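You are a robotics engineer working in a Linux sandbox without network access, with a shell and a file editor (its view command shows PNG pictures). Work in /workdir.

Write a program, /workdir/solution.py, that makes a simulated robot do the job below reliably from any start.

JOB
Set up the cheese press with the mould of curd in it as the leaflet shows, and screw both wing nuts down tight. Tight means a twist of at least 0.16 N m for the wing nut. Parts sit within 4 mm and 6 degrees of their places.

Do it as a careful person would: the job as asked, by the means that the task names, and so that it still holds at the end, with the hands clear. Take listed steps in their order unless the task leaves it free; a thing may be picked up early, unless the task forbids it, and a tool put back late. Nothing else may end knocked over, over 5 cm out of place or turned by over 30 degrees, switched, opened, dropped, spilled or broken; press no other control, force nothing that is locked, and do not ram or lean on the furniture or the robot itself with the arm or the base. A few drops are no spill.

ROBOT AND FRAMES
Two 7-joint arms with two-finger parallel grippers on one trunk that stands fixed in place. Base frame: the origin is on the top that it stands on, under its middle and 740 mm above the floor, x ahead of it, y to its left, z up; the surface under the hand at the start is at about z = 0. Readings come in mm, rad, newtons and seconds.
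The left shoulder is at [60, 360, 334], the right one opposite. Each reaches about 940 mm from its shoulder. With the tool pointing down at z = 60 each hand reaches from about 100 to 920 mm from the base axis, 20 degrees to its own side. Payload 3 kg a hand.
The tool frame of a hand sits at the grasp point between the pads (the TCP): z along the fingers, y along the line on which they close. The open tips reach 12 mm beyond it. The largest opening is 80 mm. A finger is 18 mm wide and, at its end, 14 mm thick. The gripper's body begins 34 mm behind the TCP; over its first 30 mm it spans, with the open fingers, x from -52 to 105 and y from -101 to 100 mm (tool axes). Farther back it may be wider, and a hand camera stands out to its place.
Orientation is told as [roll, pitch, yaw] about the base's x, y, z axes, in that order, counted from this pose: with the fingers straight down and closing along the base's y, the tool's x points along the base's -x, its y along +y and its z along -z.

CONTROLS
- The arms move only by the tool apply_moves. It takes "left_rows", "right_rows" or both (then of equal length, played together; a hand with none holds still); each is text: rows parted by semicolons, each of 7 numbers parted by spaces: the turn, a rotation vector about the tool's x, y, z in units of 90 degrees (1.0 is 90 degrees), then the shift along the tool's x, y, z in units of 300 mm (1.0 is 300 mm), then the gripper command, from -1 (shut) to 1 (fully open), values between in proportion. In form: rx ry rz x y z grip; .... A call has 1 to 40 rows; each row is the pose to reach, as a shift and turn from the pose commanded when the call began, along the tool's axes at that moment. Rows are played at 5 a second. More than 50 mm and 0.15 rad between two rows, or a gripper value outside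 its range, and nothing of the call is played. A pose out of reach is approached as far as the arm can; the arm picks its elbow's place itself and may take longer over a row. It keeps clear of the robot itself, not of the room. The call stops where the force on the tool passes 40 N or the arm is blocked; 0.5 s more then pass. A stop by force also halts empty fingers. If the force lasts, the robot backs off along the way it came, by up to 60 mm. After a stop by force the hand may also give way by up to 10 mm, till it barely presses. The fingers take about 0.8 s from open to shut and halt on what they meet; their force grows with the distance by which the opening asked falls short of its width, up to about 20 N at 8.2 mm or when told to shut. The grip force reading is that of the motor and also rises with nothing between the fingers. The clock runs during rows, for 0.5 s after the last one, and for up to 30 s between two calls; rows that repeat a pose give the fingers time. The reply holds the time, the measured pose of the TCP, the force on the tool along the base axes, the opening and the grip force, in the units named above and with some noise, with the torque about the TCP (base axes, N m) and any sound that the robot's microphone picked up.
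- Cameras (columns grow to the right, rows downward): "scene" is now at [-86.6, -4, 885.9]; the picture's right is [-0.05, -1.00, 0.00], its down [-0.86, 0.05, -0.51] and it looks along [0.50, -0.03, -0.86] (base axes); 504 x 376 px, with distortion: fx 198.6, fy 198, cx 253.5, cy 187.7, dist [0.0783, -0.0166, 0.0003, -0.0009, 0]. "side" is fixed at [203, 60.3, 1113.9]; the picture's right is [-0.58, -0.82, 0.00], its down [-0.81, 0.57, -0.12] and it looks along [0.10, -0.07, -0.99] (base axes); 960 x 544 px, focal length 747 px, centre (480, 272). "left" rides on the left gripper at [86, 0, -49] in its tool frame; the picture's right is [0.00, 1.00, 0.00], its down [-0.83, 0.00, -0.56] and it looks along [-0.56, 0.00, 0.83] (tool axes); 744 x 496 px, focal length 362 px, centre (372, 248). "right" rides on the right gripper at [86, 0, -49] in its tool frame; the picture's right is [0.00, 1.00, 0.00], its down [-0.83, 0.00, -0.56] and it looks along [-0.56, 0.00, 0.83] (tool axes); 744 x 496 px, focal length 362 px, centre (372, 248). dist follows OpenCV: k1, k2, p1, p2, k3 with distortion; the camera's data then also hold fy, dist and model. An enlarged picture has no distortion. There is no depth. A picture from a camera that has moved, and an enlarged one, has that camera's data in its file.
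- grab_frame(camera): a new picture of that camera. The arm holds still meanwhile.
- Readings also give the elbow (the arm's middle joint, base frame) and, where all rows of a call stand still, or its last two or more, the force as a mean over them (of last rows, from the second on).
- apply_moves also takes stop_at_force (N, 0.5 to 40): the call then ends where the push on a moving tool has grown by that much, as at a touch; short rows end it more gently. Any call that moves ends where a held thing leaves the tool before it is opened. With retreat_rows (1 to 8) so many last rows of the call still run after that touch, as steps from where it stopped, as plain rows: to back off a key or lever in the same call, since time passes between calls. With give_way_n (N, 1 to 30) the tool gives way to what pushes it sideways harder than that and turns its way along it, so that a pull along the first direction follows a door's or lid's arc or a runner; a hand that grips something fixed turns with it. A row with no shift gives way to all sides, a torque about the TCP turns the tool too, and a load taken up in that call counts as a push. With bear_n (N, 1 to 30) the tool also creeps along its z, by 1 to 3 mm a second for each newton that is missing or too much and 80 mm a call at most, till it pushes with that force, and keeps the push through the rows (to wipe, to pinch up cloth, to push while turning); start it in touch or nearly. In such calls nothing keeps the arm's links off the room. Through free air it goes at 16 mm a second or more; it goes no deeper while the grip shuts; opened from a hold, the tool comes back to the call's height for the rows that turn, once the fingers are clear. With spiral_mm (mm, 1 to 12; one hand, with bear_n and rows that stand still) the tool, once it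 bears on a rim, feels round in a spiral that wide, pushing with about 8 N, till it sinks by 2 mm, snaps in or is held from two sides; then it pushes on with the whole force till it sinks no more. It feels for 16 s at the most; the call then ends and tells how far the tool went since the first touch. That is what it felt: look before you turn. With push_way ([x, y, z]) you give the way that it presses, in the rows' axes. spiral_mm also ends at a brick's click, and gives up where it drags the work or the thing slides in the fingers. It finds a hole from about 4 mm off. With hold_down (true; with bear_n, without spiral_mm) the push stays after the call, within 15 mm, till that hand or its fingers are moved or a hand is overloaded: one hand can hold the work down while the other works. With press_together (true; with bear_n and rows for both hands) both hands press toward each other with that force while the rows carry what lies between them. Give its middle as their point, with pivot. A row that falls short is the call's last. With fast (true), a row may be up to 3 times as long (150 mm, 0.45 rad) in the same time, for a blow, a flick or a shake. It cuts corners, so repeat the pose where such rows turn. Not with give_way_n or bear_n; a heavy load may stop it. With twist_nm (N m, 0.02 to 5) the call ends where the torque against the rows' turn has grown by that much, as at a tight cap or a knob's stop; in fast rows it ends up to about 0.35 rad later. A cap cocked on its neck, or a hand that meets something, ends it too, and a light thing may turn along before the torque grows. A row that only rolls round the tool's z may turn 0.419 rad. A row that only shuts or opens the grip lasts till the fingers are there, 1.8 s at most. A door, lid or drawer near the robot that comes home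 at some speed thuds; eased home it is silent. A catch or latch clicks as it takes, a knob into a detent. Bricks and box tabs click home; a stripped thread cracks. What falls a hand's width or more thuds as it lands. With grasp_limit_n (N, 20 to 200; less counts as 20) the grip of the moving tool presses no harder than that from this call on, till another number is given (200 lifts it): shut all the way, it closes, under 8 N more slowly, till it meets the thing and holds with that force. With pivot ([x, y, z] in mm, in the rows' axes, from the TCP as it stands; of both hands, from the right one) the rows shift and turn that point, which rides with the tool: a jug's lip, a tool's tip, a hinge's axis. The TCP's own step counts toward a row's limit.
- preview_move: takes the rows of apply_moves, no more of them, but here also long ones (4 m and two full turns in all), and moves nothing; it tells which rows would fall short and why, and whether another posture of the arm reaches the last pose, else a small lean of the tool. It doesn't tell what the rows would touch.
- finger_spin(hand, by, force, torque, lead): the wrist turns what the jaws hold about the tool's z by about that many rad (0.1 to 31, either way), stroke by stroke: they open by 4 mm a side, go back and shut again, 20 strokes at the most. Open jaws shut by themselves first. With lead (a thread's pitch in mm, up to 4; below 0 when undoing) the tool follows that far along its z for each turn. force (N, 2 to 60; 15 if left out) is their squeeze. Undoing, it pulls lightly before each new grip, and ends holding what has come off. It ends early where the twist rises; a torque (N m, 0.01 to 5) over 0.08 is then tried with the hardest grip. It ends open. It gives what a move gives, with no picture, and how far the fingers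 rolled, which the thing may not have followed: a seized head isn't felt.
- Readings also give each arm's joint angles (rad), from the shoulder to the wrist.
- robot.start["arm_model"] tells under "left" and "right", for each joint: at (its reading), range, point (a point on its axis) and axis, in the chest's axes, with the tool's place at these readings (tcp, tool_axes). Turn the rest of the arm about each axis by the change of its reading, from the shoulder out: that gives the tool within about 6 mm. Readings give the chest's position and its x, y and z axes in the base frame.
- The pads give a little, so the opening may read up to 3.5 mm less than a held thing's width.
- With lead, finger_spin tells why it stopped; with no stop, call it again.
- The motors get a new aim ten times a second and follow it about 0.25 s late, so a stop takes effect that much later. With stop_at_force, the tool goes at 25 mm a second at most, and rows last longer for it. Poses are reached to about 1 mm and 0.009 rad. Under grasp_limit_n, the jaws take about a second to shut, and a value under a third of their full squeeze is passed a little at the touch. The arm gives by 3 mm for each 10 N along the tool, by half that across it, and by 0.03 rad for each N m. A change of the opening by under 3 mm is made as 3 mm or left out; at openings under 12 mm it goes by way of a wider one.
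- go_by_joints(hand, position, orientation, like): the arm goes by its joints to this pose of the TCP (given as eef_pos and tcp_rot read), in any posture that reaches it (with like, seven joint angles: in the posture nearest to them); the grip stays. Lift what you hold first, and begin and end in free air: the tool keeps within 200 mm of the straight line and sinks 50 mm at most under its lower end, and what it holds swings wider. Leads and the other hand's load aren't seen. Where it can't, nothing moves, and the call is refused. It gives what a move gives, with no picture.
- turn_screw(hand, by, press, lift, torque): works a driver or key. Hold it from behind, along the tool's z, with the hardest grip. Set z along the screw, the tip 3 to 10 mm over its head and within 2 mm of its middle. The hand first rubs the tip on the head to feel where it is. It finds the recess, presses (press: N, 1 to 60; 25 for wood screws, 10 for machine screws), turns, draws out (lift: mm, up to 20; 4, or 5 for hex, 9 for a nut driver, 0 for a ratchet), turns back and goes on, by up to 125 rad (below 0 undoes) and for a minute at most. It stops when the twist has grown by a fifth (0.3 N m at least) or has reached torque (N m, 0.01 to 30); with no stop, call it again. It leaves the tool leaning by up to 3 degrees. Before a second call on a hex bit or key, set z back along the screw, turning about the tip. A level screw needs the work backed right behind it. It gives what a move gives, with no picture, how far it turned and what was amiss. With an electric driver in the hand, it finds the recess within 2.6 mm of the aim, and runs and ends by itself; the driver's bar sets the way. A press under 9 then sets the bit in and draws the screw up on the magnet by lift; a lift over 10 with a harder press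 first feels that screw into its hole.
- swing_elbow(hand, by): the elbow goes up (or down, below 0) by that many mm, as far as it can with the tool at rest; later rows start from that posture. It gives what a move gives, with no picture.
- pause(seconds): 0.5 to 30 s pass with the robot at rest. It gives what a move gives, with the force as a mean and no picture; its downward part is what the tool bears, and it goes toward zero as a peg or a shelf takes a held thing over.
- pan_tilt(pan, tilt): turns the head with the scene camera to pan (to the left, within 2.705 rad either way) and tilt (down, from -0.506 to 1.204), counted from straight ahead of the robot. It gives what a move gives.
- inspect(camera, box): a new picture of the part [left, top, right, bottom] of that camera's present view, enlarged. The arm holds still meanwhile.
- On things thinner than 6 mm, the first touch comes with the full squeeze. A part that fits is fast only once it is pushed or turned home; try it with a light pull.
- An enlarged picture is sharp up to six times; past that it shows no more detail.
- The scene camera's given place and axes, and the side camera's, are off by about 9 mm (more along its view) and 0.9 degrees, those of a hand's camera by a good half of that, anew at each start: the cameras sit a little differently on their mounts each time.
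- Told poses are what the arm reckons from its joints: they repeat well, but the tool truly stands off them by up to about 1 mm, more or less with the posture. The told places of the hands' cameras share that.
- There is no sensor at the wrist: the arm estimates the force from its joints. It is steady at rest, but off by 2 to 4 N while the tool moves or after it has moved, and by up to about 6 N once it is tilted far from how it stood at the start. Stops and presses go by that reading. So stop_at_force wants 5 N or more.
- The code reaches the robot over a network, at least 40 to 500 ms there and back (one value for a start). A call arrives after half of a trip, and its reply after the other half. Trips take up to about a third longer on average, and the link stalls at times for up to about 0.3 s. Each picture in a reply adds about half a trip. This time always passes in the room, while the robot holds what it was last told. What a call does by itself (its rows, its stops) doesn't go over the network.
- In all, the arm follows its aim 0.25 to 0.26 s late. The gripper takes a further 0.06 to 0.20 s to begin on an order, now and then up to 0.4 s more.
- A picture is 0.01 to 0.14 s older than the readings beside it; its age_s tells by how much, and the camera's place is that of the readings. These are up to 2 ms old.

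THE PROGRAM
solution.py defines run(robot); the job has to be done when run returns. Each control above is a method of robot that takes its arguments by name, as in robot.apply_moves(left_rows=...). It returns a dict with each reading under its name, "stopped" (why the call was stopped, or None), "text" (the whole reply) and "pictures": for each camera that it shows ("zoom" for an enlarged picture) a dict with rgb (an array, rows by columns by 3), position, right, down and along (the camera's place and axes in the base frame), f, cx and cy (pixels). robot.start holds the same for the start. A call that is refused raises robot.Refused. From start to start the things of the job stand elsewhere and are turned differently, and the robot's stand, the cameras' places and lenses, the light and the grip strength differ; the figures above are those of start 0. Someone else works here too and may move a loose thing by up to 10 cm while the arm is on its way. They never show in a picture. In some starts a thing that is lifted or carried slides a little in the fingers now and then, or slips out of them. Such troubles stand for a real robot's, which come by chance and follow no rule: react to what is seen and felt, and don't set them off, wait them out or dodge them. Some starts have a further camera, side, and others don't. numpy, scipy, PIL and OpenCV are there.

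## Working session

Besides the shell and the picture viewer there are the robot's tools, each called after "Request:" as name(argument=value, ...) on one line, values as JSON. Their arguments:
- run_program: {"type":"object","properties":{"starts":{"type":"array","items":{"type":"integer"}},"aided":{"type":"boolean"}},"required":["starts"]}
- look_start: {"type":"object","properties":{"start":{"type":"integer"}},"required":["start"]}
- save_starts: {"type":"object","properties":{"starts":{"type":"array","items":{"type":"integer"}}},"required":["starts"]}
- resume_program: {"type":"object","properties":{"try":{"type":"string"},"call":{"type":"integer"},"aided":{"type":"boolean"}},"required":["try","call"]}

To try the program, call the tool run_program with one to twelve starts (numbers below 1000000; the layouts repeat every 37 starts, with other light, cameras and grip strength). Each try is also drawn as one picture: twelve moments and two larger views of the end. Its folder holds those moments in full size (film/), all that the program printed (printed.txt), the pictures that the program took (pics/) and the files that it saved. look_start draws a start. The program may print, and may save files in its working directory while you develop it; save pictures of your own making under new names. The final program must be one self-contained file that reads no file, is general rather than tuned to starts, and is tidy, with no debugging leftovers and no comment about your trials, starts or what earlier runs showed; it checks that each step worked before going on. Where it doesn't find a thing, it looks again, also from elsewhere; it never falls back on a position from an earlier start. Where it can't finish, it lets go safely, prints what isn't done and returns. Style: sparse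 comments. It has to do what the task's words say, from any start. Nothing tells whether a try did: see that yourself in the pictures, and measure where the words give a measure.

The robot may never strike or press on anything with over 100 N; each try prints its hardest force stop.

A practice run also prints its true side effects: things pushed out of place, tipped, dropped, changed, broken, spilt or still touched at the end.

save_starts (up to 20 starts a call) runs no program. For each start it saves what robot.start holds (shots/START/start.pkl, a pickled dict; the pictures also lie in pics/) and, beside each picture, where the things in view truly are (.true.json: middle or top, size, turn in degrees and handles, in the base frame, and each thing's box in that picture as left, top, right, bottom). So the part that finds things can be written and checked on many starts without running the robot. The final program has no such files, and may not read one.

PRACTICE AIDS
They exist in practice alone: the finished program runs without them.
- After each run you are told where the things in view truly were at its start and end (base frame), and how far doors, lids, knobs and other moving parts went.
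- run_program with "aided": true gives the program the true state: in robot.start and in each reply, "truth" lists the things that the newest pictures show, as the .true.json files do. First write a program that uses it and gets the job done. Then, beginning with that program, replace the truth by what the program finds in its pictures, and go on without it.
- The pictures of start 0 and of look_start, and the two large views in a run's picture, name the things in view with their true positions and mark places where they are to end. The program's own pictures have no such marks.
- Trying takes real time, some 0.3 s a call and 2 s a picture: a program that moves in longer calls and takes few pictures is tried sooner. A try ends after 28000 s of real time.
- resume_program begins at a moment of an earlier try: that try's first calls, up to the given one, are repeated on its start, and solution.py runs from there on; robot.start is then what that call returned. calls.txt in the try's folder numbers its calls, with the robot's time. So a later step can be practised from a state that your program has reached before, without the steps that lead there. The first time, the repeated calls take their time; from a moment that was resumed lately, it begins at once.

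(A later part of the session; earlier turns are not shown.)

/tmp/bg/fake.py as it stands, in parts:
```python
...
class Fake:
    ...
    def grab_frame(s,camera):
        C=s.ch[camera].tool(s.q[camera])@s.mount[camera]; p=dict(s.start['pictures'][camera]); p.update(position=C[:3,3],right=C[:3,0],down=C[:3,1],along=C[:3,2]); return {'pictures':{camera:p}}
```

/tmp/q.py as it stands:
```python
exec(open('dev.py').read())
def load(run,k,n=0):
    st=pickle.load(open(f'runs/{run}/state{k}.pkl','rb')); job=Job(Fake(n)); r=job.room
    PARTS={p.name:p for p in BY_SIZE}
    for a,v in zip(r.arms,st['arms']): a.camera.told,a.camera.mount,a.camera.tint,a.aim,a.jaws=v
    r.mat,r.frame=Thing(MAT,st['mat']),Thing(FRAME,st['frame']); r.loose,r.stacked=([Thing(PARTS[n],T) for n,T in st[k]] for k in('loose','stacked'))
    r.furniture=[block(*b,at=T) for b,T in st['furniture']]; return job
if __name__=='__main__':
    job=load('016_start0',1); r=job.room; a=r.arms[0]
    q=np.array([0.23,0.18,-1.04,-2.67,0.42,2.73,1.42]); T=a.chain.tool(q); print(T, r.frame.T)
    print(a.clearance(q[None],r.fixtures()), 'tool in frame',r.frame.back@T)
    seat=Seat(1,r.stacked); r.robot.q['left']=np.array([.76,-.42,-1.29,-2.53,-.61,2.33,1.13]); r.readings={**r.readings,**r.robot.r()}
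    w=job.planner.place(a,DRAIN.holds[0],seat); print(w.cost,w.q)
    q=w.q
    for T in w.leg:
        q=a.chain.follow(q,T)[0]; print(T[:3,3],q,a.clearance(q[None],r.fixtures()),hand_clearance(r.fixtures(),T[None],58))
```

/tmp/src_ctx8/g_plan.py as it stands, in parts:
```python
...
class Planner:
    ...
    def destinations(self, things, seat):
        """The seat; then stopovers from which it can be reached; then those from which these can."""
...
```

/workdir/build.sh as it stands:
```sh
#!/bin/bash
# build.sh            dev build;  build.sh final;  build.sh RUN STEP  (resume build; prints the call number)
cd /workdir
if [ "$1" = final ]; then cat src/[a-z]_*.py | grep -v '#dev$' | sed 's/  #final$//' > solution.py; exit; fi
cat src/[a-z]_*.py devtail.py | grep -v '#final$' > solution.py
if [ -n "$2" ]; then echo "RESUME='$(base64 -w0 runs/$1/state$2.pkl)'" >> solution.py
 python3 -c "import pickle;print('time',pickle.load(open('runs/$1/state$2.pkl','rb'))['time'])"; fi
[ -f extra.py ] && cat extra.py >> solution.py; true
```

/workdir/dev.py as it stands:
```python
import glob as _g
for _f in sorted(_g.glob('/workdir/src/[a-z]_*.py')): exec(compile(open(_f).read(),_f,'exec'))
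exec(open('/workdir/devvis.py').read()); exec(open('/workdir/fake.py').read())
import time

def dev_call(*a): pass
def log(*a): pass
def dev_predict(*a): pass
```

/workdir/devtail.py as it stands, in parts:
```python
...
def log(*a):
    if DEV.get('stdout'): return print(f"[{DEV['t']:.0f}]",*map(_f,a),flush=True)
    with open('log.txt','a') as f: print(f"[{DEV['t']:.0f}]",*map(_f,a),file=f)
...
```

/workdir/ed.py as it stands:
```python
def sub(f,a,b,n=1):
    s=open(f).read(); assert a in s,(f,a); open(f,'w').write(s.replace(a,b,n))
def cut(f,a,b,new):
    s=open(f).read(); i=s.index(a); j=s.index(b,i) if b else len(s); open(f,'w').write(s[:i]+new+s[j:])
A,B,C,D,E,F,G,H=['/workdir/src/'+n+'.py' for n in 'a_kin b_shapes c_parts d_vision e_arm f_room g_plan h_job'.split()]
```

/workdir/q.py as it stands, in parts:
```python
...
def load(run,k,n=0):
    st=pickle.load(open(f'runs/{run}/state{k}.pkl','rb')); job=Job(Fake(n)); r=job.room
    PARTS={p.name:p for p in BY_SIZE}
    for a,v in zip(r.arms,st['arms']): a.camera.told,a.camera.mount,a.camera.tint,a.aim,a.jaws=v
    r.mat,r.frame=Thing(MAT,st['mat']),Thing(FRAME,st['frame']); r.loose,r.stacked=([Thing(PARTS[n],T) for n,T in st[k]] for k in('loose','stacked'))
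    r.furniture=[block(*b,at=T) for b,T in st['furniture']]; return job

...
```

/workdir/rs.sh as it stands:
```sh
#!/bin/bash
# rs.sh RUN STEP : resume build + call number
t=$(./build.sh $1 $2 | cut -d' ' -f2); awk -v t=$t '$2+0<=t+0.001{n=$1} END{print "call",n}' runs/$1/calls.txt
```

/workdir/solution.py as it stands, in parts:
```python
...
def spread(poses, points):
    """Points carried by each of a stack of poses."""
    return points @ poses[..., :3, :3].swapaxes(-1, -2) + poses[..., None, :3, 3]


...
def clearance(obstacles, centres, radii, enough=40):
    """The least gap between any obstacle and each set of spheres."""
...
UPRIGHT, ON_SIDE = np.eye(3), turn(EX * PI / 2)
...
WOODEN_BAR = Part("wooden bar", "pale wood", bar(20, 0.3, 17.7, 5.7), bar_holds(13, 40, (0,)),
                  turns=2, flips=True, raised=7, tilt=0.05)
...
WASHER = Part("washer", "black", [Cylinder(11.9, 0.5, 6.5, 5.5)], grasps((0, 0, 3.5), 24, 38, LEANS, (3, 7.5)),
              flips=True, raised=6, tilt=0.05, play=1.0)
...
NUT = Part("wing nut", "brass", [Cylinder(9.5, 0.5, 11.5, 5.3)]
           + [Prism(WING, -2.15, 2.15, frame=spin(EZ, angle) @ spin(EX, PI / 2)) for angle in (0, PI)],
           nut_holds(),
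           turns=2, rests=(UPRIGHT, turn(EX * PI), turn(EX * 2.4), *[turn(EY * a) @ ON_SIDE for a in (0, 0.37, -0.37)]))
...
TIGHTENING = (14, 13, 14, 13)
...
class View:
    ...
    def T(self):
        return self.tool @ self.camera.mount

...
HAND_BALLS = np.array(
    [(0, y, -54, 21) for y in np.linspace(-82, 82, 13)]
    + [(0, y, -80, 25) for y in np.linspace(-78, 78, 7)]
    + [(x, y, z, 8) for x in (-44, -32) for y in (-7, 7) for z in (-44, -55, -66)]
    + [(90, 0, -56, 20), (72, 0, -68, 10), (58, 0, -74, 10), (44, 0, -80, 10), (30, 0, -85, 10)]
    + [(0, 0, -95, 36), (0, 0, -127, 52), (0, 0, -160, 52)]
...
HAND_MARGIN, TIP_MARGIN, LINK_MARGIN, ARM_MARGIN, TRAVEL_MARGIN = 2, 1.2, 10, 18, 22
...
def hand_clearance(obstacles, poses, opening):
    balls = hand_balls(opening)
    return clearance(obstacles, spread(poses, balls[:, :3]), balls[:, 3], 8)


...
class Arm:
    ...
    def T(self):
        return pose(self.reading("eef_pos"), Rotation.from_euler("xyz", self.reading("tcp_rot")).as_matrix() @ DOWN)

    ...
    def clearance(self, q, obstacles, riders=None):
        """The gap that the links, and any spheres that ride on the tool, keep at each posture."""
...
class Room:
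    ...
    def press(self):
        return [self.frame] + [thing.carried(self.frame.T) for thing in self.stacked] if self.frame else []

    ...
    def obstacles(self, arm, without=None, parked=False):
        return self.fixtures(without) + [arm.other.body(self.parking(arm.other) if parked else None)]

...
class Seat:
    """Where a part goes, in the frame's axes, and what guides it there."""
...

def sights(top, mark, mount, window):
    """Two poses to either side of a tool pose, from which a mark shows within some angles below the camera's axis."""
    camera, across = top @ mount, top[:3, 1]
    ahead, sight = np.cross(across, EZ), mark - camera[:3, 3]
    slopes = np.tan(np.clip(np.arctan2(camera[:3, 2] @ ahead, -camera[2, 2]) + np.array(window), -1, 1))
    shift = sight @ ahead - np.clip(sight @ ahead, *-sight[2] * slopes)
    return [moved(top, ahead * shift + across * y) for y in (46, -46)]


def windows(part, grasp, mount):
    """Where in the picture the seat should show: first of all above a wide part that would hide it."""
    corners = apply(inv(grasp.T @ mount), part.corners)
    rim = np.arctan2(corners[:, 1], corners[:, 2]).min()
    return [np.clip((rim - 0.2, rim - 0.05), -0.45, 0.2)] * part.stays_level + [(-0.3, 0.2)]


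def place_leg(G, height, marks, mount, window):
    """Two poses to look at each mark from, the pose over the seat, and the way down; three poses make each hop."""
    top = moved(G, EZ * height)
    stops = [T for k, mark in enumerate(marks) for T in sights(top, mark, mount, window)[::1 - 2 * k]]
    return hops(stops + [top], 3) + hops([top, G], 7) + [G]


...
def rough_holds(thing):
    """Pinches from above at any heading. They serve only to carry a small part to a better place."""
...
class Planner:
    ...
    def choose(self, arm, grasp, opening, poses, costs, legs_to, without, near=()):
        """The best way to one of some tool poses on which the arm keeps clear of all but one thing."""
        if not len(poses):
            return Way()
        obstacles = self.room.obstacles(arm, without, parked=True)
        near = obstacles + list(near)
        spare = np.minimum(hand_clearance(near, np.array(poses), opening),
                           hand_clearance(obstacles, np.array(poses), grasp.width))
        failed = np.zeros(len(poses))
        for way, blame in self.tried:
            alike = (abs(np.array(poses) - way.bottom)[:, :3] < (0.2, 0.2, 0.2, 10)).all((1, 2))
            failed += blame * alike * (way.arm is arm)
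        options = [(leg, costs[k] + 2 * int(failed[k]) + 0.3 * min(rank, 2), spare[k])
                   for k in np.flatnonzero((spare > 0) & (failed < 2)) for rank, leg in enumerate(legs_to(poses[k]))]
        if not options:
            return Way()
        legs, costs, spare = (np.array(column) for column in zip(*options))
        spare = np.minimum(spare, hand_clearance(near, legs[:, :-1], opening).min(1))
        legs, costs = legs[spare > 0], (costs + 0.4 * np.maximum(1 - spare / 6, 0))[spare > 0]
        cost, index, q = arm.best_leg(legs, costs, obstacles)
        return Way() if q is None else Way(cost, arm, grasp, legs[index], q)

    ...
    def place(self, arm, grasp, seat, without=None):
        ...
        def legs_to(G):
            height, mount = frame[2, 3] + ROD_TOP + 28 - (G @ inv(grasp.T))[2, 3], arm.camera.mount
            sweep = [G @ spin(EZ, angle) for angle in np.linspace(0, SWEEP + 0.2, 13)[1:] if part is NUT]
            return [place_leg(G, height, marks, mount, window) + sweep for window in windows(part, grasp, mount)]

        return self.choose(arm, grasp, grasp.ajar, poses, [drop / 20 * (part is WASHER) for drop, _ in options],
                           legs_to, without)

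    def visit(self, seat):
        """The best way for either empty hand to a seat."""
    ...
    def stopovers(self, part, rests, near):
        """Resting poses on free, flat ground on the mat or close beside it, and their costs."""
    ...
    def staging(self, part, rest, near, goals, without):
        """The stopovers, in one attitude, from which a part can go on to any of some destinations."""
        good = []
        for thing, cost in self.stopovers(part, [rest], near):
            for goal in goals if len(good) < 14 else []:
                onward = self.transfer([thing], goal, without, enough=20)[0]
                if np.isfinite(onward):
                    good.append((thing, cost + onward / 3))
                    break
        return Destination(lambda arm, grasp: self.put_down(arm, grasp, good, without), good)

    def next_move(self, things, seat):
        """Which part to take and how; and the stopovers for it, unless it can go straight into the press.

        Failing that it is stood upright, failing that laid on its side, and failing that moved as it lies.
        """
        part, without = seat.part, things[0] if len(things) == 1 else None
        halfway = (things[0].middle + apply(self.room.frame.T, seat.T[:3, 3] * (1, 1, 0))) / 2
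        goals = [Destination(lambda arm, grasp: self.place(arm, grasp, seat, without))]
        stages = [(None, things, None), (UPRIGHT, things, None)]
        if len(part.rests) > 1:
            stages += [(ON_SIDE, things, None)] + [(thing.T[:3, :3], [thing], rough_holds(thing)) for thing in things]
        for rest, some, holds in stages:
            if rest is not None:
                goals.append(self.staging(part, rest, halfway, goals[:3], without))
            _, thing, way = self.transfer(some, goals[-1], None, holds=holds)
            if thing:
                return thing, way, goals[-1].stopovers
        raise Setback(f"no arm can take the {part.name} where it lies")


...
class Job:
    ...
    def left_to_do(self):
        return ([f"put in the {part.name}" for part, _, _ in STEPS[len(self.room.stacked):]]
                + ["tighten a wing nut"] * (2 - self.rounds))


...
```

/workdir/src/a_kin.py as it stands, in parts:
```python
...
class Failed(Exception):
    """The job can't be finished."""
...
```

```bash
cd /workdir; cat > /tmp/e13.py <<'EOF'
import sys; sys.path.insert(0,'/workdir')
from ed import *
sub(G,'def sights(top, mark, mount, window):','def sights(top, mark, mount, window, aside):')
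sub(G,'for y in (46, -46)]','for y in (aside, -aside)]')
sub(G,'def place_leg(G, height, marks, mount, window):','def place_leg(G, height, marks, *outlook):')
sub(G,'sights(top, mark, mount, window)[::1 - 2 * k]]','sights(top, mark, *outlook)[::1 - 2 * k]]')
sub(G,'''            return [place_leg(G, height, marks, mount, window) + sweep for window in windows(part, grasp, mount)]

        return self.choose(arm, grasp, grasp.ajar, poses, [drop / 20 * (part is WASHER) for drop, _ in options],
                           legs_to, without)
''','''            return [place_leg(G, height, marks, mount, window, aside) + sweep for window in windows(part, grasp, mount)]

        costs = np.array([drop / 20 * (part is WASHER) for drop, _ in options])
        for aside, extra in ((46, 0), (26, 1.2)):
            way = self.choose(arm, grasp, grasp.ajar, poses, costs + extra, legs_to, without)
            if way.arm:
                break
        return way
''')
sub(G,'''        obstacles = self.room.obstacles(arm, without, parked=True)
        near = obstacles + list(near)
        spare = np.minimum(hand_clearance(near, np.array(poses), opening),
                           hand_clearance(obstacles, np.array(poses), grasp.width))
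''','''        obstacles, poses = self.room.obstacles(arm, without, parked=True), np.array(poses)
        near = obstacles + list(near)
        spare = np.minimum(hand_clearance(near, poses, opening), hand_clearance(obstacles, poses, grasp.width))
        off_press = clearance(self.room.press(), spread(poses, HAND_BALLS[:, :3]), HAND_BALLS[:, 3] + HAND_MARGIN, 6)
        costs = costs + 2.5 * (1 - off_press / 6)
''')
sub(G,'(abs(np.array(poses) - way.bottom)','(abs(poses - way.bottom)')
sub(G,'''        """The stopovers, in one attitude, from which a part can go on to any of some destinations."""
        good = []
        for thing, cost in self.stopovers(part, [rest], near):
''','''        """The stopovers, in one attitude, from which a part can go on to any of some destinations; without any, all."""
        spots = self.stopovers(part, [rest], near)
        good = [] if goals else spots
        for thing, cost in spots:
''')
sub(G,'''        stages = [(None, things, None), (UPRIGHT, things, None)]
        if len(part.rests) > 1:
            stages += [(ON_SIDE, things, None)] + [(thing.T[:3, :3], [thing], rough_holds(thing)) for thing in things]
        for rest, some, holds in stages:
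            if rest is not None:
                goals.append(self.staging(part, rest, halfway, goals[:3], without))
''','''        stages = [(None, things, None, 0), (UPRIGHT, things, None, 1)]
        if len(part.rests) > 1:
            stages += [(ON_SIDE, things, None, 2)] + [(thing.T[:3, :3], [thing], rough_holds(thing), onward)
                                                      for onward in (3, 0) for thing in things]
        for rest, some, holds, onward in stages:
            if rest is not None:
                goals.append(self.staging(part, rest, halfway, goals[:onward], without))
''')
sub(H,'''                + ["tighten a wing nut"] * (2 - self.rounds))''','''                + ["tighten a wing nut"] * (2 - self.rounds)
                + ["check both wing nuts again"] * (self.rounds < len(TIGHTENING)))''')
EOF
python3 /tmp/e13.py; ./build.sh final; awk 'length>120{print FNR": "length}' solution.py; ./build.sh; cat > /tmp/w2.py <<'EOF'
exec(open('q.py').read())
import time
np.set_printoptions(precision=2,suppress=True)
job=load('055_start254',17,32); r=job.room; w=job.planner.visit(Seat(14,r.stacked)); print(w.cost,w.arm.side)
job=load('055_start241',5,19); r=job.room; seat=Seat(5,r.stacked); th=[t for t in r.loose if t.model is WOODEN_BAR]
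t,w,s=job.planner.next_move(th,seat); print(w.arm.side,w.cost,w.leg[-1][:3].round(2).tolist(),w.grasp.wide,hand_clearance(r.press(),w.leg,w.grasp.wide))
job=load('055_start241',14,19); r=job.room; t0=time.time(); th=[t for t in r.loose if t.model is NUT]
t,w,s=job.planner.next_move(th,Seat(14,r.stacked)); print(w.arm.side,w.cost,w.leg[-1][:3].round(2).tolist(),w.grasp.width,w.grasp.rough,len(s),time.time()-t0)
EOF
python3 /tmp/w2.py
```

```text
2.2181621424914475 left
left 1.8611256432727634 [[-0.88, -0.0, -0.47, 347.3], [0.0, 1.0, -0.01, 108.89], [0.47, -0.01, -0.88, 38.69]] 54 [3.97 4.02 4.48 5.34 1.72 0.37]
left 0.6760250798298746 [[-0.87, 0.5, 0.0, 493.52], [0.5, 0.87, 0.0, 363.28], [0.0, -0.0, -1.0, 26.31]] 23.37122852427644 True 96 88.42311549186707
```

```bash
cd /workdir; cat > extra.py <<'EOF'
_dc=dev_call; _last=[None]
def _truth(robot,tag):
    T=robot.grab_frame(camera='scene')['truth']
    T=T if isinstance(T,list) else T['things']
    s=[(t['name'][:5],*t['centre'][:2]) for t in T if any(k in t['name'] for k in('frame','mould','dish','pusher'))]
    log('TRUTH',tag,s)
def dev_call(arm,control,args,reply):
    _dc(arm,control,args,reply)
    if reply.get('stopped'): _truth(arm.robot,reply[arm.side+'_eef_pos'])
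_ds=dev_state
def dev_state(job):
    _ds(job); _truth(job.room.robot,'step')
    if job.progress>=6: raise Failed('enough')
EOF
./rs.sh 055_start241 5
```

```text
call 247
```

Request:
resume_program(try="055_start241", call=247, aided=true)

```text
start 241: the program ran to its end; ended at 671 s after 127 calls; force stops 0; side effects: none; picture: runs/056_start241/film.png
truly, at the start (base frame, mm): cheese press frame middle [303.0, -19.0, 133.0], turned 9.0 degrees; whey dish middle [305.0, 225.0, 24.0], turned -90.0 degrees; drain plate middle [462.0, 225.0, 23.0], turned -90.0 degrees; mould of curd middle [526.0, -370.0, 55.0], turned -112.0 degrees; round follower middle [285.0, -320.0, 26.0], turned -90.0 degrees; pusher block middle [435.0, -519.0, 20.0], turned -3.0 degrees; wooden press bar middle [380.0, 108.0, 31.0], turned 0.0 degrees; metal top bar middle [380.0, -228.0, 26.0], turned 0.0 degrees; thick washer middle [260.0, -420.0, 24.0], turned -90.0 degrees; thick washer middle [366.0, -420.0, 24.0], turned -90.0 degrees; pressure spring middle [182.0, 327.0, 16.0], turned -9.0 degrees; thick washer middle [313.0, -420.0, 24.0], turned -90.0 degrees; thick washer middle [419.0, -420.0, 24.0], turned -90.0 degrees; pressure spring middle [325.0, 330.0, 28.0], turned -90.0 degrees; wing nut middle [420.0, 327.0, 24.0], turned -90.0 degrees; wing nut middle [490.0, 356.0, 22.0], turned 127.0 degrees
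truly, at the end (base frame, mm): cheese press frame middle [303.0, -19.0, 133.0], turned 9.0 degrees; whey dish middle [305.0, -19.0, 53.0], turned -96.0 degrees; drain plate middle [304.0, -19.0, 57.0], turned -111.0 degrees; mould of curd middle [304.0, -19.0, 97.0], turned -74.0 degrees; round follower middle [304.0, -19.0, 123.0], turned -141.0 degrees; pusher block middle [303.0, -18.0, 147.0], turned -25.0 degrees; wooden press bar middle [301.0, -19.0, 183.0], turned -171.0 degrees; metal top bar middle [380.0, -228.0, 26.0], turned 0.0 degrees; thick washer middle [260.0, -420.0, 24.0], turned -90.0 degrees; thick washer middle [366.0, -420.0, 24.0], turned -90.0 degrees; pressure spring middle [182.0, 327.0, 16.0], turned -9.0 degrees; thick washer middle [313.0, -420.0, 24.0], turned -90.0 degrees; thick washer middle [419.0, -420.0, 24.0], turned -90.0 degrees; pressure spring middle [325.0, 330.0, 28.0], turned -90.0 degrees; wing nut middle [420.0, 327.0, 24.0], turned -90.0 degrees; wing nut middle [494.0, 365.0, 17.0], turned 147.0 degrees
Stopped: enough.
Not done: put in the washer, put in the washer, put in the spring, put in the spring, put in the metal bar, put in the washer, put in the washer, put in the wing nut, put in the wing nut, tighten a wing nut, tighten a wing nut, check both wing nuts again.
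```

```bash
cd /workdir; grep "TRUTH\|SETB\|pick\|entry\|height" runs/056_start241/log.txt | sed "s/'//g; s/\.0,/,/g; s/\.0)/)/g" | cut -c1-130 | head -40
```

```text
[456] TRUTH step [(chees, 303, -19), (whey , 305, -19), (mould, 304, -19), (pushe, 303, -18)]
[477] TRUTH [347.5, 107.9, 41.5] [(chees, 303, -19), (whey , 305, -19), (mould, 304, -19), (pushe, 303, -18)]
[477] SETBACK the fingers met something on their way to the wooden bar
[482] SETBACK no arm can take the wooden bar where it lies
[482] SETBACK no arm can take the wooden bar where it lies
[564] TRUTH [347.4, 107.7, 41.7] [(chees, 303, -19), (whey , 305, -19), (mould, 304, -19), (pushe, 303, -18)]
[564] SETBACK the fingers met something on their way to the wooden bar
[595] pick wooden bar left [380.54 109.26  31.47] tilt 0.00 pitch 28.00
[642] entry 0 [0. 0. 0.] -13.90 False
[648] entry 0 [0. 0. 0.] -13.75 False
[652] TRUTH [250.7, -26.4, 189.6] [(chees, 303, -19), (whey , 305, -19), (mould, 304, -19), (pushe, 303, -18)]
[652] height wooden bar -0.31 entry 81.51 drop 0.01
[662] TRUTH step [(chees, 303, -19), (whey , 305, -19), (mould, 304, -19), (pushe, 303, -18)]
```

```bash
cd /workdir && ls && cat build.sh && wc -l src/* && cat extra.py 2>/dev/null | head -50
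```

```text
__pycache__
build.sh
dev.py
devlib.py
devtail.py
devvis.py
dims.py
ed.py
exp.sh
extra.py
extra_small.py
fake.py
kin0.py
lg.sh
lsstarts.py
meas.py
mont.py
ms.py
ortho.py
p_offline.py
pics
pt.sh
q.py
rs.sh
runs
shots
solution.py
sph0.py
src
start0
surveys
v
#!/bin/bash
# build.sh            dev build;  build.sh final;  build.sh RUN STEP  (resume build; prints the call number)
cd /workdir
if [ "$1" = final ]; then cat src/[a-z]_*.py | grep -v '#dev$' | sed 's/  #final$//' > solution.py; exit; fi
cat src/[a-z]_*.py devtail.py | grep -v '#final$' > solution.py
if [ -n "$2" ]; then echo "RESUME='$(base64 -w0 runs/$1/state$2.pkl)'" >> solution.py
 python3 -c "import pickle;print('time',pickle.load(open('runs/$1/state$2.pkl','rb'))['time'])"; fi
[ -f extra.py ] && cat extra.py >> solution.py; true
   210 src/a_kin.py
   226 src/b_shapes.py
   167 src/c_parts.py
   419 src/d_vision.py
   410 src/e_arm.py
   153 src/f_room.py
   283 src/g_plan.py
   564 src/h_job.py
  2432 total
_dc=dev_call; _last=[None]
def _truth(robot,tag):
    T=robot.grab_frame(camera='scene')['truth']
    T=T if isinstance(T,list) else T['things']
    s=[(t['name'][:5],*t['centre'][:2]) for t in T if any(k in t['name'] for k in('frame','mould','dish','pusher'))]
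    log('TRUTH',tag,s)
def dev_call(arm,control,args,reply):
    _dc(arm,control,args,reply)
    if reply.get('stopped'): _truth(arm.robot,reply[arm.side+'_eef_pos'])
_ds=dev_state
def dev_state(job):
    _ds(job); _truth(job.room.robot,'step')
    if job.progress>=6: raise Failed('enough')
```

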